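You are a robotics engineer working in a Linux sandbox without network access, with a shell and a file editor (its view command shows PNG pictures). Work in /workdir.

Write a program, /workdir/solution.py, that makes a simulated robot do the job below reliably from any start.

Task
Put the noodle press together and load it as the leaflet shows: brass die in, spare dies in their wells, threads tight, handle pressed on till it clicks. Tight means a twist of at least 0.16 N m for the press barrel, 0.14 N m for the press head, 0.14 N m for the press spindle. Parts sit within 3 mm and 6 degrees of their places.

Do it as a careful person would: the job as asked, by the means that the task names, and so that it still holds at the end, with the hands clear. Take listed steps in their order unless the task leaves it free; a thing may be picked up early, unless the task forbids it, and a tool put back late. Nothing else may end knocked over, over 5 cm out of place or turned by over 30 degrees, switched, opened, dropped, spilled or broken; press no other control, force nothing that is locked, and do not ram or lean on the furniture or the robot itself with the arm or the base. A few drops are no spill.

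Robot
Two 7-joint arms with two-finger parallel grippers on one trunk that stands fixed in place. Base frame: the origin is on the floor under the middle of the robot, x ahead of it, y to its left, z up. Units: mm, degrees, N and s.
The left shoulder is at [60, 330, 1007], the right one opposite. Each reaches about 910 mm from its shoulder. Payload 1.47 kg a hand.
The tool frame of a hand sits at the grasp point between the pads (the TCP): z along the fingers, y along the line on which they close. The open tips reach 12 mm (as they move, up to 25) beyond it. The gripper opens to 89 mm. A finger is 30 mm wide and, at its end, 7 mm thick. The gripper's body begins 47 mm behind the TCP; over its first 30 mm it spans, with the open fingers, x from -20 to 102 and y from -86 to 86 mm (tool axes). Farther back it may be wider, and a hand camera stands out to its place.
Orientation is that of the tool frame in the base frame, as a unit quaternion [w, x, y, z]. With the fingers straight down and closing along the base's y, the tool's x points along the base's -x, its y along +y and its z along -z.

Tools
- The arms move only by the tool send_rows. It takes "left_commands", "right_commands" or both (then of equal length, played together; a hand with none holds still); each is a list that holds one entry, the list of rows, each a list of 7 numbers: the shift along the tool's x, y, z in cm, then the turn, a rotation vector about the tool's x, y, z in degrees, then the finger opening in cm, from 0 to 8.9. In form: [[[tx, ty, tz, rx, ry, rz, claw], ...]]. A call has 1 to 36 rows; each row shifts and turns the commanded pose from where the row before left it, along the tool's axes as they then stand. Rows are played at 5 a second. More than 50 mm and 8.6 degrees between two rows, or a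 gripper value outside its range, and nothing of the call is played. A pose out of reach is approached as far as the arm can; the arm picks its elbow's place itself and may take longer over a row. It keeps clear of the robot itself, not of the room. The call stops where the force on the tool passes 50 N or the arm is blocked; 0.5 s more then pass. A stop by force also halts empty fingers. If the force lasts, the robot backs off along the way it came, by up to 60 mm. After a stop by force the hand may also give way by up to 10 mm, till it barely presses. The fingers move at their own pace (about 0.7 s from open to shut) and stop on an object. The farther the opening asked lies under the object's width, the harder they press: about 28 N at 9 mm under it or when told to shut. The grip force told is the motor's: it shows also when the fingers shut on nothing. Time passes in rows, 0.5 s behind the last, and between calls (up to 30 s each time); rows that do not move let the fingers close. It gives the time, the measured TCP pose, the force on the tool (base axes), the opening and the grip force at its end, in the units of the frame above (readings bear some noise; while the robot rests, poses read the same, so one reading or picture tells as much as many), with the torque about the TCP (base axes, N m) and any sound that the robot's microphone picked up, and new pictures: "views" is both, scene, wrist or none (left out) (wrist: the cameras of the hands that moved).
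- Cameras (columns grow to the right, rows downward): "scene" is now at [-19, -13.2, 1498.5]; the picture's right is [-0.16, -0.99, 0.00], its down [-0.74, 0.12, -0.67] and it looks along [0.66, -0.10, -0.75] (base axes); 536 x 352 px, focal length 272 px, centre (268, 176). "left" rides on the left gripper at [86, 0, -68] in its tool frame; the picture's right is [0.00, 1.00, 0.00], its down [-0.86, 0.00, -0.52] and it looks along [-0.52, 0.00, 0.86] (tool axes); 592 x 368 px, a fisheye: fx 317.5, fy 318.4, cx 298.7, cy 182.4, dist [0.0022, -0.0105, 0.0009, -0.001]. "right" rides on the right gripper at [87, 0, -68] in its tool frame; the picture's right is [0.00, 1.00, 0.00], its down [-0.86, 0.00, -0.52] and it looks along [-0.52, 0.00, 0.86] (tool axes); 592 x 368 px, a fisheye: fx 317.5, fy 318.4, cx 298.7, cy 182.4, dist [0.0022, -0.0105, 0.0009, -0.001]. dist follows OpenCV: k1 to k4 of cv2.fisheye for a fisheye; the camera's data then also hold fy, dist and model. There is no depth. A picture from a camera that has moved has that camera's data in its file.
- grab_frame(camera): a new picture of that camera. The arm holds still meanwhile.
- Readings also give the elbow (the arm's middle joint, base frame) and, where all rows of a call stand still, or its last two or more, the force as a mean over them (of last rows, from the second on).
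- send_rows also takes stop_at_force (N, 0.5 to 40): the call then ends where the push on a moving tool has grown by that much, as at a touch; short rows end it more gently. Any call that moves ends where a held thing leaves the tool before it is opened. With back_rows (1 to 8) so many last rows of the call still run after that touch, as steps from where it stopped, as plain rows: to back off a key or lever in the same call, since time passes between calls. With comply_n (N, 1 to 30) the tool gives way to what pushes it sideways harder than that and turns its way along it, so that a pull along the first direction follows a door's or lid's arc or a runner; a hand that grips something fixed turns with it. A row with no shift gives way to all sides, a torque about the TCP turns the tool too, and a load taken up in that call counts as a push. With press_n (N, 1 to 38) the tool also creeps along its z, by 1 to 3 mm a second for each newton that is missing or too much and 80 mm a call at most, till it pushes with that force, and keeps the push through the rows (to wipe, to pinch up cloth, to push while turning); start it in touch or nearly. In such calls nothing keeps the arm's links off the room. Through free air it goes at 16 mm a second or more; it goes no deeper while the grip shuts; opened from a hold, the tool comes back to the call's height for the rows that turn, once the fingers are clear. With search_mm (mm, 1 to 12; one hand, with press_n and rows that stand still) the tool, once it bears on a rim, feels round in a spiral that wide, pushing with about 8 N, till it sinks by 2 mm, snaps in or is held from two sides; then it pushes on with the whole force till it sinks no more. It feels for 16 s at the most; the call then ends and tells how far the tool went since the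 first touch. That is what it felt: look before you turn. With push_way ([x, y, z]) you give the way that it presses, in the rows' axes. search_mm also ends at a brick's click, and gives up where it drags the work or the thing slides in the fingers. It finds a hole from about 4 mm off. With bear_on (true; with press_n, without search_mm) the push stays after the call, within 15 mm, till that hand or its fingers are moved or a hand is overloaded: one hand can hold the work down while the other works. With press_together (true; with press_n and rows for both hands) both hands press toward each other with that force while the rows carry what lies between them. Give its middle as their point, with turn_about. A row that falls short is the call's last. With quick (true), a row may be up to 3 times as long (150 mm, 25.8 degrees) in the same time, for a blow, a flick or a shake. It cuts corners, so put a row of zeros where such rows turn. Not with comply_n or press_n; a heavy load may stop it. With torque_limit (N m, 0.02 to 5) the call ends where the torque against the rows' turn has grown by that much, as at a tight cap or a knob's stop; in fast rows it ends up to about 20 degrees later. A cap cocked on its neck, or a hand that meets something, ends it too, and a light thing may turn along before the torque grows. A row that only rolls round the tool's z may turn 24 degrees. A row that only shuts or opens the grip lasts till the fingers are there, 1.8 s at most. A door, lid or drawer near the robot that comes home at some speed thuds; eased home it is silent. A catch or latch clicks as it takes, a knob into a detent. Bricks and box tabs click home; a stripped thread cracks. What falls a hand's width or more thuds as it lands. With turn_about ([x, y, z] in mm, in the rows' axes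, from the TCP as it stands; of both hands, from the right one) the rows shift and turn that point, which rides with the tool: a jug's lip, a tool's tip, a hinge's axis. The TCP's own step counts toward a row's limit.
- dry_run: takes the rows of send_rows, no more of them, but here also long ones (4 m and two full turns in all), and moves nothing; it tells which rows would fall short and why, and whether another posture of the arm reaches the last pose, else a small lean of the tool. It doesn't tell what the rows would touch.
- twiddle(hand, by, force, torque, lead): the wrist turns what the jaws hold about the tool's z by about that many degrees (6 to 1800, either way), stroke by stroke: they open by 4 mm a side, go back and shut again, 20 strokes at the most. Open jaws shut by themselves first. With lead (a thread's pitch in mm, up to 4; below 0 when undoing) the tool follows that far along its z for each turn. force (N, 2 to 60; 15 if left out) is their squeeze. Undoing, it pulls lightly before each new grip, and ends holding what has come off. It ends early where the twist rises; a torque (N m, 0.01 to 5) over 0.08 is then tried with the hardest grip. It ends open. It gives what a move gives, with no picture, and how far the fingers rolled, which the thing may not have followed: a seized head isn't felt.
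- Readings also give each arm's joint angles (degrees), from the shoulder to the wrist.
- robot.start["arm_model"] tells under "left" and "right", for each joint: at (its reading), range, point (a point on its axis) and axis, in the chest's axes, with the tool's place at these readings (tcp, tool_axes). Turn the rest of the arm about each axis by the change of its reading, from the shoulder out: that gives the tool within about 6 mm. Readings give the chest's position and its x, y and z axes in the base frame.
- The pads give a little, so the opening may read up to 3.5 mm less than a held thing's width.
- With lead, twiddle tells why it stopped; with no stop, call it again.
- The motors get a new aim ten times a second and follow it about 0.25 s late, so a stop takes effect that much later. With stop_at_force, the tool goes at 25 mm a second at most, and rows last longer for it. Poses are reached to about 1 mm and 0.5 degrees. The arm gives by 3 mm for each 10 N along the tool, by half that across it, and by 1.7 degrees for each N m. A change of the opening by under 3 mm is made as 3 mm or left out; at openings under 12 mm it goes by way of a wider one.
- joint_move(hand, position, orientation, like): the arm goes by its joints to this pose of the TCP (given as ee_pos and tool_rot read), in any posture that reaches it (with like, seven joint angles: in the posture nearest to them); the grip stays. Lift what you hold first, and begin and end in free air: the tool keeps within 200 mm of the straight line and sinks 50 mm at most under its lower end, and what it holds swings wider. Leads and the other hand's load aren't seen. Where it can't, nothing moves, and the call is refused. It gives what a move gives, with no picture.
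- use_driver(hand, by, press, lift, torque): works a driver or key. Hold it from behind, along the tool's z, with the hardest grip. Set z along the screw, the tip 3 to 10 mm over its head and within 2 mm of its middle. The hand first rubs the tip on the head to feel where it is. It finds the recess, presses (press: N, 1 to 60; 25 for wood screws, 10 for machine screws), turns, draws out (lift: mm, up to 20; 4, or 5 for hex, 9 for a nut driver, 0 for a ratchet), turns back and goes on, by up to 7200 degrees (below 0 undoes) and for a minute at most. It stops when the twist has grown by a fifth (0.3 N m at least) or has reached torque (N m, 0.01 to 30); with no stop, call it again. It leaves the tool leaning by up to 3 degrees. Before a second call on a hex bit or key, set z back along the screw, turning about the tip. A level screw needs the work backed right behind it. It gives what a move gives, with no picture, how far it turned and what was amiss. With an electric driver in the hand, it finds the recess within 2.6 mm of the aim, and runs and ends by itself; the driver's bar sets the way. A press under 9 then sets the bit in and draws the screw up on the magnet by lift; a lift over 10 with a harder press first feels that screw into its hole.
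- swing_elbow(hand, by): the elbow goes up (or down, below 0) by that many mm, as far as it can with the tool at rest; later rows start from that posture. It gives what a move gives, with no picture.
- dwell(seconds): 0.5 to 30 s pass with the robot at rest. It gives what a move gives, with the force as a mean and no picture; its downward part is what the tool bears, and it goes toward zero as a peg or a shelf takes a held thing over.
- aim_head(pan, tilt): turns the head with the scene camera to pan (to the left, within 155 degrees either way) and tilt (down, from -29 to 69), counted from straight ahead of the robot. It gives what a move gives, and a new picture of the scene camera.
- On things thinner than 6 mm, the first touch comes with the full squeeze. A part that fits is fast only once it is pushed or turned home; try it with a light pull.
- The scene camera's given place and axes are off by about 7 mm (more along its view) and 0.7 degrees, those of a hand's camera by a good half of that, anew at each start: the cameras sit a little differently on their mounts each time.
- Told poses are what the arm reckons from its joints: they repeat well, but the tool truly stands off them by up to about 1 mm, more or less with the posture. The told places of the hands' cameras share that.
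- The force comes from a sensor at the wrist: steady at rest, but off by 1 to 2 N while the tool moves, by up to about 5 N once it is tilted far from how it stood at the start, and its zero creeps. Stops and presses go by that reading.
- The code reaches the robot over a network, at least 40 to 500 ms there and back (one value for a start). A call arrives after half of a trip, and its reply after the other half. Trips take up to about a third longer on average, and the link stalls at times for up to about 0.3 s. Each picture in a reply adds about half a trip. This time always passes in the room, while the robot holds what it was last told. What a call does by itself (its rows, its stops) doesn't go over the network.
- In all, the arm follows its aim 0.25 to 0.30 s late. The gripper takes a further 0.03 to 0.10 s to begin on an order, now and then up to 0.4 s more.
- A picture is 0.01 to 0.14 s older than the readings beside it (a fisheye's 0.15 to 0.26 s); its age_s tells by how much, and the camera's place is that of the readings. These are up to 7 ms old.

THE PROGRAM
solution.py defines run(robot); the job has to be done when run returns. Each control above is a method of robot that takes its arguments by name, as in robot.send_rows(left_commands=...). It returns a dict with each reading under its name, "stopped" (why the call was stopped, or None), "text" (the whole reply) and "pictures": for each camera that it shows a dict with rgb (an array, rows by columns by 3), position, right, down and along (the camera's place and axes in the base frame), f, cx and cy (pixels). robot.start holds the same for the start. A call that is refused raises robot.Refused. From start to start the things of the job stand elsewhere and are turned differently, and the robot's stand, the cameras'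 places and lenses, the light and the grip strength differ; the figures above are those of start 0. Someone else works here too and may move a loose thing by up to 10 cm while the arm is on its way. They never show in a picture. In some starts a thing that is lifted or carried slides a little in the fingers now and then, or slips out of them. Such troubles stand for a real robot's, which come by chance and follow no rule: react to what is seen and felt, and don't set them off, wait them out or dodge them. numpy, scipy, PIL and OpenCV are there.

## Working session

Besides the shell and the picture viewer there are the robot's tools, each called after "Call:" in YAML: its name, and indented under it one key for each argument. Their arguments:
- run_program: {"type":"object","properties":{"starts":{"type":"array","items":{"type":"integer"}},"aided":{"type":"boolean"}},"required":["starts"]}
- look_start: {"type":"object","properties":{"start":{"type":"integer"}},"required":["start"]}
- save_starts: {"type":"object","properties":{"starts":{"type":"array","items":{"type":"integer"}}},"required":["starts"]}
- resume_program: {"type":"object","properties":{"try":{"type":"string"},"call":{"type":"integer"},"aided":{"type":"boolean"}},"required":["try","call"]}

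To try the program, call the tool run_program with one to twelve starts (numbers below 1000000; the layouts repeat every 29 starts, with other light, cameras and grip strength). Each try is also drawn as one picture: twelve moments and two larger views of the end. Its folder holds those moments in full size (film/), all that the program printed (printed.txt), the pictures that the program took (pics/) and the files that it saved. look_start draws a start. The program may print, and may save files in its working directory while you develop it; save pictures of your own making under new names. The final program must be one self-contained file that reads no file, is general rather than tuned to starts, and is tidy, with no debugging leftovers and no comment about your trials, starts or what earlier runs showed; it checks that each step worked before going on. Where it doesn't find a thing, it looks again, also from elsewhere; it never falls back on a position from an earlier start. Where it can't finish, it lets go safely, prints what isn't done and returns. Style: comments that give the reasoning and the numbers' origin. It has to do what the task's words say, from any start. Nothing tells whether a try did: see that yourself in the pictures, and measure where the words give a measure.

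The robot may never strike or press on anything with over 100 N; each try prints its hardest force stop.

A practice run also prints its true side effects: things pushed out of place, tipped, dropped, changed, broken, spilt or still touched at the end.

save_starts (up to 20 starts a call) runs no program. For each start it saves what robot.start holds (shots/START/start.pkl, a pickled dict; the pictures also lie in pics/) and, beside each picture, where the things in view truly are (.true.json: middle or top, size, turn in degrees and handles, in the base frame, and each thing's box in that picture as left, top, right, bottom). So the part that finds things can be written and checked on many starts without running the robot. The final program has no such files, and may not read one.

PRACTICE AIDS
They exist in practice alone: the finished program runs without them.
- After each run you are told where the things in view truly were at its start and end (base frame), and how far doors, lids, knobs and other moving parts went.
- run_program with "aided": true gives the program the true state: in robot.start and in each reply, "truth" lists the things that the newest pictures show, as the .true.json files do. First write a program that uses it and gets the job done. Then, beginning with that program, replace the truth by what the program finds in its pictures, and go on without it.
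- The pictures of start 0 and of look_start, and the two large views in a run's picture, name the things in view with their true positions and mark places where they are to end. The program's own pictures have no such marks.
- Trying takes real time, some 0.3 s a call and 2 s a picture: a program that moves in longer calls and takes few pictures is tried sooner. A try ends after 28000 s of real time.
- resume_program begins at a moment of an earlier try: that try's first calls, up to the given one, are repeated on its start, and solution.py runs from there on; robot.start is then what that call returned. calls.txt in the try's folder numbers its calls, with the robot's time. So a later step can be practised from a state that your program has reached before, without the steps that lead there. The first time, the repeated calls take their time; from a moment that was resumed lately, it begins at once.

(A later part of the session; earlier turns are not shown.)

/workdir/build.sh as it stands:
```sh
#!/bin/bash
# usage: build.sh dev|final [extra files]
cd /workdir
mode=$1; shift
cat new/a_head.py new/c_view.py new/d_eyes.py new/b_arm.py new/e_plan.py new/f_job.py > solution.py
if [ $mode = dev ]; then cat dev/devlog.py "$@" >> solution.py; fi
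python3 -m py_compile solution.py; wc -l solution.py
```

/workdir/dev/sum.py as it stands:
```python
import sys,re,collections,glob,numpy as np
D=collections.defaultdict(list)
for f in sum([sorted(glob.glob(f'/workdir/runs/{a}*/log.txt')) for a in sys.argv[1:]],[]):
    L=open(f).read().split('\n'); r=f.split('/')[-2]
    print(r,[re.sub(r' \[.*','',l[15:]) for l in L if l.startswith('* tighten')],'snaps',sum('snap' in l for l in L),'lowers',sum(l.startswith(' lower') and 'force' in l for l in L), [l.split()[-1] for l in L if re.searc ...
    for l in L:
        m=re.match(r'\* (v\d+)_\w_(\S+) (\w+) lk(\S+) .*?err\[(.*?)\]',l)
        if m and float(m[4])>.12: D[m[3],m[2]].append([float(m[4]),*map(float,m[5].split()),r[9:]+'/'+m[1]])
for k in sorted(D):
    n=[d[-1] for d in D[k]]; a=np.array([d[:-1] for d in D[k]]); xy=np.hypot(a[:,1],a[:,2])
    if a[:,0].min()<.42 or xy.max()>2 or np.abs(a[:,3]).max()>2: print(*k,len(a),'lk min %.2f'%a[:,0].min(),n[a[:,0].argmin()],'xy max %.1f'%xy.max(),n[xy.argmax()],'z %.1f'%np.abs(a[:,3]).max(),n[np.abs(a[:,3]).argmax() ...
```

View /workdir/runs/048_start202/film.png

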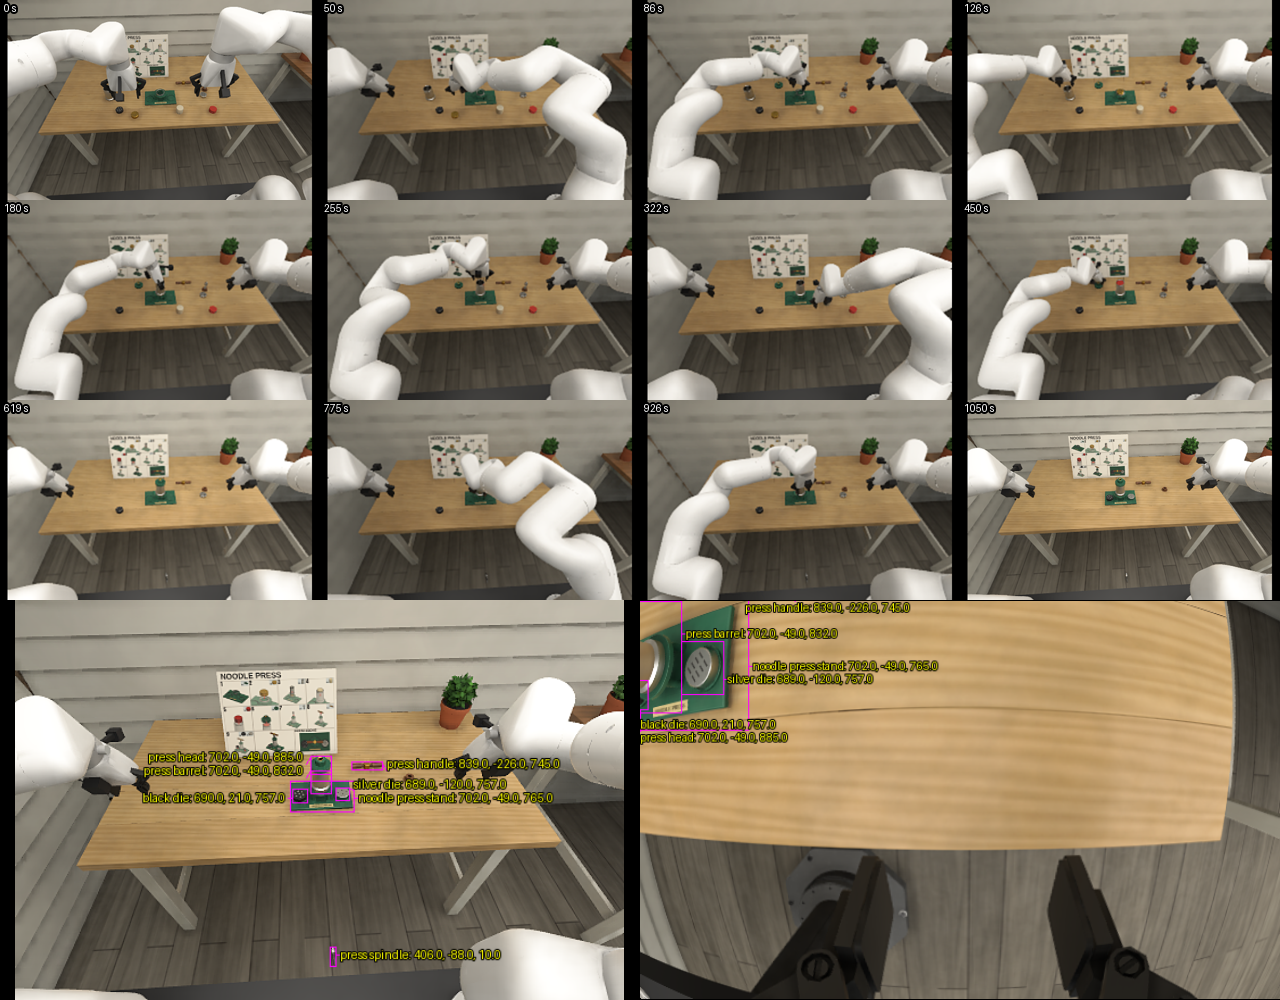

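```bash
cd /workdir; cp -r new new_v3; ./build.sh dev
```

```text
1813 solution.py
```

Call:
run_program:
  starts: [200,202,203]
  aided: true

```text
start 200: the program ran to its end; ended at 956 s after 501 calls; force stops 0; side effects: none; picture: runs/049_start200/film.png
truly, at the start (base frame, mm): noodle press stand middle [745.0, -44.0, 765.0], turned -84.0 degrees; brass die middle [541.0, 38.0, 744.0], turned -126.0 degrees; dough roll middle [625.0, -112.0, 757.0], turned -101.0 degrees; press piston middle [592.0, -412.0, 747.0], turned -97.0 degrees; silver die middle [550.0, -249.0, 744.0], turned -52.0 degrees; black die middle [543.0, 125.0, 744.0], turned -106.0 degrees; press barrel middle [702.0, 243.0, 780.0], turned -98.0 degrees; press head middle [679.0, 119.0, 751.0], turned -79.0 degrees; press spindle middle [765.0, -365.0, 773.0], turned -90.0 degrees; press handle middle [767.0, -253.0, 745.0], turned -69.0 degrees
truly, at the end (base frame, mm): noodle press stand middle [745.0, -44.0, 765.0], turned -84.0 degrees; silver die middle [741.0, -115.0, 757.0], turned -46.0 degrees; black die middle [725.0, 24.0, 757.0], turned -109.0 degrees; press barrel middle [745.0, -44.0, 832.0], turned -73.0 degrees; press head middle [745.0, -44.0, 885.0], turned -118.0 degrees; press spindle middle [745.0, -44.0, 911.0], turned -66.0 degrees; press handle middle [745.0, -44.0, 947.0], turned 23.0 degrees
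The press is assembled and loaded.

start 202: the program ran to its end; ended at 900 s after 452 calls; force stops 0; side effects: none; picture: runs/049_start202/film.png
truly, at the start (base frame, mm): noodle press stand middle [702.0, -49.0, 765.0], turned -90.0 degrees; brass die middle [566.0, 112.0, 744.0], turned -63.0 degrees; dough roll middle [579.0, -161.0, 757.0], turned -95.0 degrees; press piston middle [575.0, -368.0, 747.0], turned -81.0 degrees; silver die middle [706.0, -340.0, 744.0], turned -113.0 degrees; black die middle [609.0, 210.0, 744.0], turned -95.0 degrees; press barrel middle [727.0, 285.0, 780.0], turned -75.0 degrees; press head middle [834.0, 99.0, 751.0], turned -116.0 degrees; press spindle middle [765.0, -365.0, 773.0], turned -90.0 degrees; press handle middle [839.0, -226.0, 745.0], turned -89.0 degrees
truly, at the end (base frame, mm): noodle press stand middle [702.0, -49.0, 765.0], turned -90.0 degrees; silver die middle [690.0, -119.0, 757.0], turned -143.0 degrees; black die middle [691.0, 20.0, 757.0], turned -106.0 degrees; press barrel middle [702.0, -49.0, 833.0], turned -60.0 degrees; press head middle [702.0, -49.0, 885.0], turned -67.0 degrees; press spindle middle [702.0, -49.0, 911.0], turned -93.0 degrees; press handle middle [702.0, -49.0, 947.0], turned -93.0 degrees
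Trouble: the head is no longer where it was.
The press is assembled and loaded.

start 203: the program ran to its end; ended at 943 s after 501 calls; force stops 0; side effects: none; picture: runs/049_start203/film.png
truly, at the start (base frame, mm): noodle press stand middle [725.0, -60.0, 765.0], turned -88.0 degrees; brass die middle [622.0, 111.0, 744.0], turned -110.0 degrees; dough roll middle [583.0, -119.0, 757.0], turned -107.0 degrees; press piston middle [604.0, -409.0, 747.0], turned -78.0 degrees; silver die middle [548.0, -282.0, 744.0], turned -118.0 degrees; black die middle [706.0, 161.0, 744.0], turned -52.0 degrees; press barrel middle [748.0, 262.0, 780.0], turned -84.0 degrees; press head middle [834.0, 158.0, 751.0], turned -66.0 degrees; press spindle middle [765.0, -365.0, 773.0], turned -90.0 degrees; press handle middle [696.0, -242.0, 745.0], turned -103.0 degrees
truly, at the end (base frame, mm): noodle press stand middle [725.0, -60.0, 765.0], turned -88.0 degrees; silver die middle [715.0, -131.0, 757.0], turned -107.0 degrees; black die middle [709.0, 9.0, 757.0], turned -62.0 degrees; press barrel middle [725.0, -60.0, 833.0], turned -65.0 degrees; press head middle [725.0, -60.0, 885.0], turned -35.0 degrees; press spindle middle [725.0, -60.0, 911.0], turned -99.0 degrees; press handle middle [725.0, -60.0, 947.0], turned 171.0 degrees
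Trouble: the barrel is no longer where it was.
The press is assembled and loaded.
```

```bash
cd /workdir/runs; awk '{printf "%s:%s:%s ", $1,$2,substr($4,1,4)} END{print ""}' 048_start202/calls.txt | fold -w 200 | sed -n 8,28p; cat 048_start202/printed.txt; ls 048_start202/film
```

```text
5:192.7:send 106:195.9:send 107:197.2:send 108:198.9:send 109:202.6:send 110:204.0:send 111:207.3:send 112:208.5:send 113:210.0:send 114:214.1:send 115:215.5:send 116:218.8:send 117:220.0:send 118:221
.7:send 119:228.3:send 120:229.8:send 121:233.1:send 122:234.3:send 123:235.8:send 124:238.0:send 125:239.4:send 126:240.9:send 127:242.3:send 128:243.8:send 129:245.3:send 130:246.7:send 131:248.2:se
nd 132:249.7:send 133:251.1:send 134:252.6:send 135:254.7:send 136:259.5:send 137:262.5:send 138:262.6:grab 139:265.1:send 140:265.2:grab 141:266.6:send 142:268.6:send 143:269.7:send 144:270.8:send 14
5:272.5:send 146:273.4:send 147:274.6:dwel 148:276.0:send 149:278.1:send 150:282.0:send 151:282.2:grab 152:284.1:send 153:284.3:grab 154:286.2:send 155:286.4:grab 156:288.4:send 157:288.5:grab 158:290
.3:send 159:292.0:send 160:292.1:grab 161:294.1:send 162:294.2:grab 163:296.2:send 164:296.3:grab 165:298.2:send 166:298.4:grab 167:305.7:send 168:308.7:send 169:308.8:grab 170:313.2:send 171:313.4:gr
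ab 172:316.4:send 173:316.5:grab 174:319.3:send 175:319.4:grab 176:321.9:send 177:322.0:grab 178:323.6:send 179:325.7:send 180:329.0:send 181:329.1:grab 182:331.1:send 183:331.2:grab 184:333.2:send 18
5:333.4:grab 186:335.3:send 187:335.5:grab 188:337.2:send 189:339.3:send 190:339.5:grab 191:341.4:send 192:341.6:grab 193:343.6:send 194:343.7:grab 195:345.7:send 196:345.8:grab 197:363.1:send 198:365
.9:send 199:366.1:grab 200:370.6:send 201:370.7:grab 202:373.7:send 203:373.8:grab 204:376.7:send 205:376.8:grab 206:379.2:send 207:379.4:grab 208:380.7:send 209:382.6:send 210:383.6:send 211:384.7:se
nd 212:386.2:send 213:387.6:send 214:391.4:send 215:391.5:grab 216:393.1:send 217:394.2:send 218:398.7:send 219:400.6:send 220:402.2:send 221:404.1:send 222:404.2:grab 223:407.9:send 224:408.0:grab 22
5:410.5:send 226:410.6:grab 227:412.2:send 228:413.9:send 229:414.9:send 230:416.6:send 231:416.8:grab 232:418.4:send 233:423.8:send 234:423.9:grab 235:425.7:send 236:426.8:send 237:427.9:send 238:430
.7:send 239:432.2:send 240:433.8:send 241:435.7:send 242:435.9:grab 243:440.1:send 244:444.1:send 245:444.2:grab 246:446.6:send 247:446.7:grab 248:448.1:send 249:450.0:send 250:451.6:send 251:451.8:gr
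ab 252:453.4:send 253:457.1:send 254:457.2:grab 255:458.9:send 256:459.9:send 257:461.0:send 258:462.9:send 259:464.1:send 260:467.7:send 261:469.6:send 262:470.7:send 263:472.5:send 264:474.2:send 26
5:478.6:send 266:478.7:grab 267:481.2:send 268:482.4:send 269:484.1:send 270:487.7:send 271:489.2:send 272:493.2:send 273:494.5:send 274:496.0:send 275:499.7:send 276:501.9:send 277:505.2:send 278:506
.4:send 279:507.9:send 280:511.6:send 281:513.0:send 282:516.3:send 283:517.6:send 284:519.0:send 285:522.7:send 286:524.5:send 287:527.8:send 288:529.1:send 289:530.5:send 290:534.2:send 291:535.6:se
nd 292:538.9:send 293:540.2:send 294:541.6:send 295:548.3:send 296:549.8:send 297:553.0:send 298:554.3:send 299:556.0:send 300:557.4:send 301:558.9:send 302:560.3:send 303:561.8:send 304:563.2:send 30
5:564.7:send 306:566.2:send 307:567.6:send 308:569.1:send 309:570.6:send 310:572.0:send 311:573.5:send 312:575.2:send 313:580.0:send 314:582.8:send 315:582.9:grab 316:585.3:send 317:585.4:grab 318:586
.8:send 319:589.5:send 320:590.6:send 321:591.6:send 322:593.1:send 323:593.2:grab 324:595.0:send 325:599.1:send 326:600.2:dwel 327:601.7:send 328:603.7:send 329:607.1:send 330:607.2:grab 331:609.2:se
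nd 332:609.3:grab 333:611.3:send 334:611.4:grab 335:613.4:send 336:613.5:grab 337:615.3:send 338:619.1:join 339:621.0:send 340:621.1:grab 341:623.1:send 342:623.2:grab 343:625.2:send 344:625.3:grab 34
5:628.0:send 346:628.2:grab 347:646.2:send 348:646.3:grab 349:650.7:send 350:650.9:grab 351:653.9:send 352:654.0:grab 353:656.6:send 354:658.6:send 355:661.5:send 356:661.7:grab 357:663.6:send 358:663
.8:grab 359:665.7:send 360:665.9:grab 361:667.8:send 362:668.2:grab 363:669.9:send 364:671.6:send 365:671.8:grab 366:673.7:send 367:673.9:grab 368:675.8:send 369:676.0:grab 370:677.9:send 371:678.1:gr
ab 372:694.8:send 373:694.9:grab 374:699.4:send 375:699.5:grab 376:702.3:send 377:702.4:grab 378:705.5:send 379:707.6:send 380:710.3:send 381:710.5:grab 382:712.5:send 383:712.6:grab 384:714.6:send 38
Trouble: the dough is not in the right hand.
Trouble: the dough is no longer where it was.
Trouble: the spindle is not in the right hand.
Trouble: the spindle is no longer where it was.
Trouble: no hand can take the spindle where it is.
Trouble: no hand can take the spindle where it is.
Trouble: no hand can take the spindle where it is.
Trouble: the spindle is no longer where it was.
Trouble: no hand can take the spindle where it is.
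Trouble: no hand can take the spindle where it is.
Not done: spindle, handle.
00_0s.png
01_50s.png
02_86s.png
03_126s.png
04_180s.png
05_255s.png
06_322s.png
07_450s.png
08_619s.png
09_775s.png
10_926s.png
11_1050s.png
```

```bash
cd /workdir/runs; for d in 049*; do echo $d; grep -E '^(##|!!|\* plan|\* v.* study|   TRUTH)' $d/log.txt | cut -c1-170; done; cd ..; python3 dev/sum.py 049
```

```text
049_start200
* plan brass die left lean19 tilt0 take330 foot[-12.9   0.0  29.1] put[747.6 -46.7 822.3] h-29 l19 sw0 real97
* plan barrel left lean28 tilt0 take350 foot[-35.7   0.0  70.4] put[743.2 -46.0 871.5] h11 l28 sw80 real121
* plan barrel left lean28 tilt0 take0 foot[-35.7   0.0  70.4] put[744.0 -45.8 871.5] h11 l28 sw80 real160
* plan dough right lean13 tilt0 take20 foot[-9.9  0.0 49.8] put[743.6 -46.2 906.4] h23 l13 sw0 real293
   TRUTH MOVED barrel [745.0, -44.0, 838.0] [745.0, -44.0, 832.0] 0
* plan piston right lean13 tilt0 take350 foot[-11.2   0.0  35.8] put[747.5 -43.1 905.0] h23 l13 sw0 real326
* plan head left lean31 tilt0 take340 foot[-20.8   0.0  39.3] put[742.8 -44.8 918.0] h11 l31 sw80 real357
* plan head left lean31 tilt0 take0 foot[-20.8   0.0  39.3] put[743.5 -45.5 918.0] h11 l31 sw80 real398
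* plan spindle right lean22 tilt0 take0 foot[-23.2   0.0  64.9] put[744.3 -48.3 961.4] h63 l22 sw80 real586
   TRUTH MOVED head [745.0, -44.0, 891.0] [745.0, -44.0, 885.0] 0
* plan spindle right lean25 tilt0 take0 foot[-26.9   0.0  63.7] put[744.0 -46.5 961.7] h73 l25 sw100 real629
* plan handle right lean31 tilt0 take180 foot[-15.2   0.0  28.4] put[744.3 -45.5 969.8] h78 l31 sw110 real956
   TRUTH MOVED spindle [745.0, -44.0, 930.0] [745.0, -44.0, 911.0] 0
* plan black die left lean-19 tilt0 take110 foot[11.4  0.0 29.1] put[726.0  23.4 778.8] h106 l-19 sw0 real1058
   TRUTH MOVED handle [745.0, -43.0, 975.0] [745.0, -44.0, 947.0] 0
* plan silver die right lean-19 tilt0 take260 foot[11.4  0.0 29.1] put[ 740.5 -114.0  778.8] h-94 l-19 sw0 real1098
!! The press is assembled and loaded.
049_start202
* plan brass die left lean10 tilt0 take340 foot[-8.1  0.0 29.5] put[704.6 -49.7 821.1] h-30 l10 sw0 real94
* plan barrel left lean16 tilt0 take0 foot[-20.4   0.0  74.9] put[701.3 -48.5 870.3] h10 l16 sw80 real120
* plan barrel left lean19 tilt0 take0 foot[-24.4   0.0  74.1] put[701.3 -48.6 870.7] h20 l19 sw100 real161
* plan dough right lean10 tilt0 take20 foot[-7.8  0.0 49.5] put[701.2 -48.9 905.8] h24 l10 sw0 real291
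   TRUTH MOVED barrel [702.0, -49.0, 838.0] [702.0, -49.0, 832.0] 0
* plan piston right lean10 tilt0 take0 foot[-8.6  0.0 35.9] put[703.8 -47.4 904.5] h24 l10 sw0 real328
* plan head left lean28 tilt0 take340 foot[-19.3   0.0  39.9] put[700.4 -49.1 917.9] h19 l28 sw100 real362
!! Trouble: the head is no longer where it was.
* plan head left lean43 tilt0 take340 foot[-25.7   0.0  35.9] put[698.1 -51.1 917.4] h30 l43 sw120 real402
* plan head left lean22 tilt0 take0 foot[-16.1   0.0  40.9] put[702.3 -48.4 917.6] h20 l22 sw100 real468
* plan spindle right lean16 tilt0 take0 foot[-17.1   0.0  66.3] put[702.0 -50.2 961.1] h84 l16 sw120 real587
   TRUTH MOVED head [702.0, -49.0, 890.0] [702.0, -49.0, 885.0] 0
* plan spindle right lean16 tilt0 take0 foot[-17.1   0.0  66.3] put[701.2 -50.8 961.1] h84 l16 sw120 real631
* plan handle right lean31 tilt0 take-40 foot[-15.2   0.0  28.4] put[701.4 -50.4 969.8] h79 l31 sw110 real894
   TRUTH MOVED spindle [702.0, -49.0, 930.0] [702.0, -49.0, 911.0] 0
* plan black die left lean-25 tilt0 take110 foot[13.8  0.0 28.8] put[690.7  21.3 779.6] h100 l-25 sw0 real966
   TRUTH MOVED handle [701.0, -50.0, 976.0] [702.0, -49.0, 947.0] 0
* plan silver die right lean-25 tilt0 take290 foot[13.8  0.0 28.8] put[ 691.0 -117.6  779.6] h-100 l-25 sw0 real1012
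!! The press is assembled and loaded.
049_start203
* plan brass die left lean19 tilt0 take340 foot[-12.9   0.0  29.1] put[726.9 -61.1 822.2] h-30 l19 sw0 real96
* plan barrel left lean25 tilt0 take350 foot[-31.3   0.0  72.1] put[722.6 -60.4 871.0] h10 l25 sw80 real124
!! Trouble: the barrel is no longer where it was.
* plan barrel left lean25 tilt0 take0 foot[-31.3   0.0  72.1] put[723.0 -60.4 871.0] h10 l25 sw80 real154
* plan barrel left lean28 tilt0 take0 foot[-35.7   0.0  70.4] put[723.2 -60.3 871.4] h20 l28 sw100 real201
* plan dough right lean10 tilt0 take20 foot[-7.8  0.0 49.5] put[723.8 -60.4 905.6] h22 l10 sw0 real323
   TRUTH MOVED barrel [725.0, -60.0, 838.0] [725.0, -60.0, 832.0] 0
* plan piston right lean10 tilt0 take350 foot[-8.6  0.0 35.9] put[726.2 -59.3 904.3] h22 l10 sw0 real358
* plan head left lean28 tilt0 take350 foot[-19.3   0.0  39.9] put[722.1 -60.5 917.7] h10 l28 sw80 real387
* plan head left lean31 tilt0 take0 foot[-20.8   0.0  39.3] put[722.6 -60.7 917.8] h20 l31 sw100 real438
* plan spindle right lean16 tilt0 take0 foot[-17.1   0.0  66.3] put[724.1 -61.0 960.9] h62 l16 sw80 real563
   TRUTH MOVED head [725.0, -60.0, 890.0] [725.0, -60.0, 885.0] 0
* plan spindle right lean16 tilt0 take0 foot[-17.1   0.0  66.3] put[723.7 -62.2 960.9] h72 l16 sw100 real608
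* plan handle right lean22 tilt0 take0 foot[-11.2   0.0  29.6] put[724.3 -60.9 969.1] h77 l22 sw110 real903
   TRUTH MOVED spindle [725.0, -60.0, 930.0] [725.0, -60.0, 911.0] 0
* plan black die left lean-19 tilt0 take110 foot[11.4  0.0 29.1] put[709.8   8.0 778.7] h102 l-19 sw0 real1034
   TRUTH MOVED handle [725.0, -60.0, 974.0] [725.0, -60.0, 947.0] 0
* plan silver die right lean-19 tilt0 take250 foot[11.4  0.0 29.1] put[ 715.8 -128.7  778.7] h-98 l-19 sw0 real1072
!! The press is assembled and loaded.
049_start200 ['-0.05 barrel 0.275', '-0.07 head 0.232', '0.05 spindle 0.232', '0.02 spindle 0.232'] snaps 1 lowers 6 []
049_start202 ['0.01 barrel 0.281', '-0.03 head 0.240', '-0.01 spindle 0.251', '-0.01 spindle 0.251'] snaps 1 lowers 9 []
049_start203 ['-0.08 barrel 0.261', '-0.10 head 0.233', '-0.02 spindle 0.230', '-0.03 spindle 0.230'] snaps 1 lowers 5 []
locate pick_black_die 9 lk min 0.47 202/v067 xy max 2.3 202/v067 z 0.6 203/v065
locate pick_head 10 lk min 0.64 202/v052 xy max 2.2 200/v042 z 0.6 203/v050
refit fetch_handle 3 lk min 0.39 202/v063 xy max 0.8 203/v063 z 0.6 203/v063
refit fetch_silver_die 3 lk min 0.50 200/v064 xy max 7.3 202/v074 z 0.6 203/v074
slide fetch_black_die 3 lk min 0.31 203/v068 xy max 1.4 202/v068 z 19.0 203/v068
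slide fetch_brass_die 3 lk min 0.54 203/v024 xy max 2.3 200/v024 z 1.2 203/v024
slide fetch_head 3 lk min 0.64 202/v053 xy max 2.4 200/v043 z 1.6 202/v053
```

```bash
cd /workdir/runs; awk '{printf "%s:%d%s ", $1,$2,($4=="send_rows"?"":substr($4,1,1))} END{print ""}' 048_start200/calls.txt | fold -w 220 | sed -n 10,40p; echo; awk '{printf "%s:%d%s ", $1,$2,($4=="send_rows"?"":substr($4,1,1))} END{print ""}' 048_start203/calls.txt | fold -w 220 | sed -n 8,40p; cat ../dev/mont.py
```

```text
63:483 264:484 265:486 266:487 267:489 268:490 269:491 270:493 271:498 272:501 273:501g 274:503 275:503g 276:505 277:508 278:509 279:509g 280:511 281:515 282:516g 283:517 284:518 285:519 286:522 287:523 288:527 289:529 2
90:530 291:532 292:534 293:538 294:538g 295:541 296:542 297:544 298:547 299:549 300:551 301:553 302:554 303:557 304:559 305:561 306:562 307:564 308:568 309:570 310:573 311:574 312:575 313:580 314:581 315:584 316:585 317:
587 318:592 319:593 320:596 321:598 322:599 323:604 324:605 325:608 326:610 327:611 328:616 329:617 330:621 331:622 332:623 333:628 334:630 335:632 336:634 337:635 338:640 339:642 340:644 341:646 342:647 343:651 344:652 
345:655 346:656 347:658 348:661 349:663 350:665 351:666 352:668 353:671 354:673 355:675 356:677 357:678 358:684 359:685 360:688 361:689 362:691 363:695 364:696 365:699 366:700 367:701 368:706 369:707 370:710 371:711 372:
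713 373:718 374:719 375:722 376:723 377:725 378:729 379:730 380:733 381:734 382:736 383:739 384:740 385:743 386:744 387:745 388:750 389:751 390:754 391:755 392:756 393:760 394:761 395:764 396:765 397:766 398:770 399:771 
400:774 401:775 402:777 403:784 404:785 405:787 406:788 407:789 408:791 409:792 410:794 411:795 412:797 413:798 414:800 415:801 416:803 417:804 418:805 419:807 420:808 421:810 422:811 423:813 424:816 425:817 426:820 427:
823 428:823g 429:825 430:825g 431:827 432:827g 433:829 434:829g 435:831 436:833 437:833g 438:835 439:835g 440:837 441:837g 442:839 443:839g 444:845 445:845g 446:849 447:850 448:851 449:854 450:855 451:857 452:858 453:859
 454:861 455:862 456:864 457:866 458:868 459:869 460:871 461:873 462:878 463:880j 464:884 465:884g 466:886 467:886g 468:888 469:889 470:890 471:892 472:892g 473:894 474:899 475:899g 476:901 477:902 478:903 479:905 480:90
6 481:908 482:909 483:910 484:911 485:913 486:914 487:915 488:916 489:918 490:919 491:920 492:921 493:923 494:924 495:925 496:926 497:928 498:929 499:930 500:931 501:933 502:934 503:935 504:937 505:938 506:939 507:940 50
8:942 509:943 510:945 511:948 512:950 513:952 514:953 515:954 516:955 517:956 518:958 519:959 520:960 521:962 522:963 523:964 524:965 525:967 526:968 527:969 528:970 529:972 530:973 531:974 532:975 533:977 534:978 535:97
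9 536:980 537:982 538:983 539:984 540:985 541:987 542:988 543:989 544:991 545:992 546:994 547:996 548:998 549:998g 550:1000 551:1000g 552:1002 553:1002g 554:1004 555:1004g 556:1006 557:1008j 558:1010 559:1010g 560:1012 5
61:1012g 562:1014 563:1015g 564:1016 565:1017g 566:1049 567:1049g 568:1054 569:1054g 570:1057 571:1057g 572:1064 573:1067j 574:1071 575:1071g 576:1073 577:1073g 578:1075 579:1077 580:1078 581:1079 582:1079g 583:1081 584:
1087 585:1090 586:1091 587:1093 588:1095 589:1095g 590:1100 591:1100g 592:1103 593:1103g 594:1107 595:1107g 596:1109 597:1109g 598:1111 599:1112 600:1113 601:1115 602:1116 603:1116g 604:1118 605:1124 606:1124g 607:1126 6
08:1129 609:1130 610:1131 611:1132 612:1134 613:1135 614:1136 615:1137 616:1139 617:1140 618:1141 619:1142 620:1144 621:1145 622:1146 623:1147 624:1149 625:1150 626:1151 627:1152 628:1154 629:1155 630:1156 631:1158 632:1
160 633:1162 634:1164 635:1165 636:1168 637:1170 638:1171 639:1173 640:1174 641:1176 642:1177 643:1179 644:1180 645:1182 646:1186 647:1190 648:1190g 649:1196 650:1196g 651:1198 652:1199g 653:1200 654:1202 655:1207 656:12
07g 657:1209 658:1209g 659:1211 660:1211g 661:1213 662:1213g 663:1215 664:1218j 665:1219 666:1219g 667:1221 668:1221g 669:1223 670:1223g 671:1225 672:1225g 673:1233 674:1237 675:1237g 676:1243 677:1243g 678:1245 679:1245
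g 680:1247 681:1248 682:1250 683:1251 684:1251g 685:1253 686:1256 687:1256g 688:1257 689:1259 690:1260 691:1262 692:1264 693:1265 694:1271 695:1271g 696:1275 697:1279 698:1279g 699:1284 700:1284g 701:1286 702:1286g 703:1
288 704:1290 705:1292 706:1292g 707:1293 708:1297 709:1297g 710:1299 711:1300 712:1301 713:1303 714:1305 715:1306 716:1311 717:1311g 718:1315 

7:398 208:402 209:402g 210:404 211:405g 212:406 213:408 214:409 215:410g 216:411 217:416 218:418 219:419 220:421 221:424 222:424g 223:429 224:429g 225:432 226:432g 227:435 228:435g 229:438 230:438g 231:439 232:441 233:44
2 234:443 235:445 236:445g 237:446 238:452 239:452g 240:454 241:456 242:457 243:460 244:462 245:463 246:465 247:466 248:470 249:471g 250:473 251:474 252:476 253:480 254:481 255:484 256:486 257:487 258:491 259:493 260:496
 261:497 262:499 263:503 264:504 265:508 266:509 267:511 268:514 269:516 270:519 271:520 272:522 273:525 274:527 275:530 276:531 277:533 278:540 279:541 280:545 281:546 282:547 283:550 284:551 285:553 286:554 287:556 288
:557 289:559 290:560 291:562 292:563 293:564 294:566 295:571 296:574 297:574g 298:576 299:577g 300:578 301:581 302:582 303:583 304:584 305:584g 306:586 307:592 308:592g 309:593 310:597 311:598 312:601 313:603 314:604 315
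:606 316:608 317:611 318:612g 319:615 320:616 321:618 322:621 323:623 324:626 325:627 326:629 327:632 328:634 329:637 330:638 331:640 332:643 333:645 334:648 335:649 336:651 337:655 338:656 339:660 340:661 341:662 342:66
6 343:668 344:671 345:672 346:674 347:678 348:679 349:682 350:684 351:685 352:689 353:690 354:694 355:695 356:697 357:700 358:702 359:705 360:706 361:708 362:711 363:713 364:716 365:717 366:719 367:723 368:725 369:728 37
0:730 371:731 372:735 373:736 374:740 375:741 376:743 377:746 378:748 379:751 380:752 381:754 382:758 383:759 384:763 385:764 386:766 387:769 388:771 389:774 390:776 391:777 392:781 393:782 394:786 395:787 396:788 397:79
2 398:793 399:797 400:798 401:799 402:806 403:808 404:811 405:812 406:814 407:820 408:822 409:825 410:827 411:828 412:829 413:831 414:832 415:834 416:835 417:837 418:838 419:840 420:841 421:842 422:844 423:845 424:847 42
5:848 426:850 427:851 428:853 429:854 430:856 431:857 432:858 433:860 434:861 435:863 436:864 437:866 438:867 439:869 440:870 441:872 442:873 443:875 444:876 445:877 446:879 447:880 448:882 449:883 450:885 451:886 452:88
8 453:889 454:891 455:892 456:894 457:895 458:896 459:898 460:899 461:901 462:902 463:904 464:905 465:907 466:909 467:913 468:913g 469:916 470:916g 471:918 472:920 473:924 474:924g 475:926 476:926g 477:928 478:928g 479:9
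30 480:930g 481:932 482:934j 483:936 484:936g 485:938 486:938g 487:940 488:940g 489:942 490:942g 491:954 492:957 493:957g 494:960 495:960g 496:961 497:963 498:965 499:965g 500:967 501:971 502:971g 503:973 504:974 505:976
 506:977 507:978 508:980 509:981 510:983 511:984 512:987 513:988 514:989 515:990 516:991 517:993 518:994 519:997 520:999 521:1001 522:1003 523:1005 524:1006 525:1008 526:1009 527:1011 528:1012 529:1014 530:1015 531:1017 
532:1018 533:1020 534:1021 535:1022 536:1024 537:1026 538:1027 539:1029 540:1030 541:1032 542:1033 543:1035 544:1036 545:1038 546:1041 547:1041g 548:1043 549:1043g 550:1045 551:1045g 552:1047 553:1047g 554:1049 555:1051j
 556:1053 557:1053g 558:1055 559:1055g 560:1057 561:1057g 562:1059 563:1059g 564:1065 565:1066 566:1069 567:1070 568:1071 569:1073 570:1075 571:1076 572:1077 573:1079 574:1080 575:1082 576:1083 577:1085 578:1087 579:1091
 580:1091g 581:1096 582:1097g 583:1099 584:1099g 585:1100 586:1102 587:1104 588:1105 589:1106 590:1106g 591:1108 592:1111 593:1111g 594:1112 595:1115 596:1116 597:1118 598:1120 599:1122 600:1126 601:1127g 602:1129 603:11
29g 604:1131 605:1131g 606:1133 607:1133g 608:1135 609:1136 610:1137g 611:1138 612:1139g 613:1141 614:1141g 615:1143 616:1143g 617:1150 618:1150g 619:1153 620:1153g 621:1158 622:1162j 623:1167 624:1167g 625:1169 626:1169
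g 627:1171 628:1172 629:1174 630:1175 631:1176 632:1176g 633:1178 634:1181 635:1182g 636:1183 637:1185 638:1187 639:1189 640:1194 641:1194g 642:1198 
import sys,cv2,numpy as np
# usage: mont.py out cols scale [crop=x0,y0,x1,y1] [rot] files...
a=sys.argv[1:]; out=a[0]; cols=int(a[1]); sc=float(a[2]); fs=a[3:]; crop=None; rot=False
if fs[0].startswith('crop='): crop=list(map(int,fs[0][5:].split(','))); fs=fs[1:]
if fs[0]=='rot': rot=True; fs=fs[1:]
ims=[]
for f in fs:
    i=cv2.imread(f)
    if crop: i=i[crop[1]:crop[3],crop[0]:crop[2]]
    if rot: i=i[::-1,::-1]
    i=cv2.resize(i,None,fx=sc,fy=sc,interpolation=cv2.INTER_CUBIC if sc>1 else cv2.INTER_AREA)
    cv2.putText(i,f[-34:],(3,13),0,0.45,(0,0,0),3); cv2.putText(i,f[-34:],(3,13),0,0.45,(0,255,255),1); ims.append(i)
H=max(i.shape[0] for i in ims);W=max(i.shape[1] for i in ims)
ims=[cv2.copyMakeBorder(i,0,H-i.shape[0],0,W-i.shape[1],0) for i in ims]
while len(ims)%cols: ims.append(np.zeros((H,W,3),np.uint8))
cv2.imwrite(out,np.vstack([np.hstack(ims[i:i+cols]) for i in range(0,len(ims),cols)]))
```

```bash
cd /workdir/runs/048_start202/pics; ls *.png | tr '\n' ' ' | fold -w 220; cd /workdir/runs; for d in 0[12]*_start* 03[0-5]*_start* 049*; do [ -f $d/printed.txt ] && echo $d $(tail -1 $d/calls.txt | cut -d' ' -f2) $(grep -h "not in the" $d/printed.txt | sed 's/Trouble: the //; s/ is not in the.*//' | tr '\n' ','); done | awk '$2>600'
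```

```text
000_left.png 000_right.png 000_scene.png 005_right.png 008_right.png 010_right.png 012_right.png 016_left.png 018_left.png 021_left.png 023_left.png 027_right.png 030_right.png 032_right.png 035_right.png 037_right.png 0
40_right.png 046_left.png 048_left.png 051_left.png 053_left.png 056_left.png 058_left.png 061_left.png 063_left.png 070_left.png 074_left.png 084_left.png 086_left.png 089_left.png 093_left.png 097_left.png 112_left.png
 168_right.png 170_right.png 182_right.png 185_right.png 187_right.png 189_right.png 192_left.png 194_left.png 196_left.png 198_left.png 202_right.png 204_right.png 206_right.png 208_right.png 211_right.png 215_right.png
 217_right.png 219_right.png 221_right.png 225_left.png 227_left.png 229_left.png 231_left.png 235_right.png 237_right.png 239_right.png 241_right.png 243_right.png 252_right.png 260_right.png 262_right.png 264_right.png
 269_right.png 272_right.png 281_right.png 284_left.png 286_left.png 291_left.png 294_left.png 307_left.png 359_right.png 362_right.png 368_right.png 375_right.png 377_right.png 379_right.png 381_right.png 386_left.png 3
88_left.png 390_left.png 392_left.png 394_left.png 396_left.png 399_left.png 403_left.png 405_left.png 407_left.png 409_left.png 412_right.png 414_right.png 416_right.png 418_right.png 421_right.png 423_right.png 425_rig
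ht.png 429_right.png 431_right.png 433_right.png 435_right.png 439_left.png 441_left.png 443_left.png 445_left.png 448_left.png 450_left.png 452_left.png 456_left.png 458_left.png 460_left.png 462_left.png 465_right.png 
467_right.png 469_right.png 471_right.png 474_right.png 476_right.png 478_right.png 482_right.png 484_right.png 486_right.png 488_right.png 491_left.png 493_left.png 495_left.png 497_left.png 500_left.png 502_left.png 50
4_left.png 508_left.png 510_left.png 512_left.png 514_left.png 517_right.png 519_right.png 521_right.png 523_right.png 526_right.png 528_right.png 530_right.png 534_right.png 536_right.png 538_right.png 540_right.png 544
_left.png 546_left.png 548_left.png 550_left.png 552_left.png 555_left.png 557_left.png 561_left.png 563_left.png 565_left.png 567_left.png 570_right.png 572_right.png 574_right.png 576_right.png 580_left.png 582_left.pn
g 584_left.png 590_left.png 593_left.png 600_left.png 603_right.png 605_right.png 607_right.png 612_right.png 615_right.png 621_right.png 012_start24 611.5
013_start24 603.9
014_start24 603.6
025_start0 783.0
025_start18 707.8
025_start25 731.9
029_start0 1324.4
030_start18 770.0 dough,dough,dough,dough,dough,dough,
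030_start21 1011.7 dough,black die,
030_start25 976.2 dough,dough,
030_start4 1126.5 dough,dough,
031_start1 991.0 spindle,
031_start2 1215.2
031_start3 875.5
031_start5 979.2
031_start6 909.8
031_start7 946.6
031_start8 1202.3 dough,handle,handle,handle,
031_start9 905.5
032_start10 949.3
032_start11 1067.3
032_start12 937.8
032_start13 677.7 piston,
032_start14 1132.9
032_start15 911.3
032_start16 906.0
032_start17 906.0
032_start19 998.4
032_start20 1144.8 piston,
032_start22 1093.5
032_start23 963.7
034_start16 608.9
035_start13 1013.4
035_start20 868.7
035_start26 1002.2 dough,
035_start27 949.0
035_start28 1110.8
035_start8 1030.9 silver die,
049_start200 955.5
049_start202 899.7
049_start203 942.6
```

```bash
cd /workdir/runs/048_start202/pics; python3 /workdir/dev/mont.py /tmp/m.png 3 0.8 368_right.png 375_right.png 377_right.png 394_left.png 396_left.png 399_left.png 421_right.png 423_right.png 425_right.png
```

```text
(no output)
```

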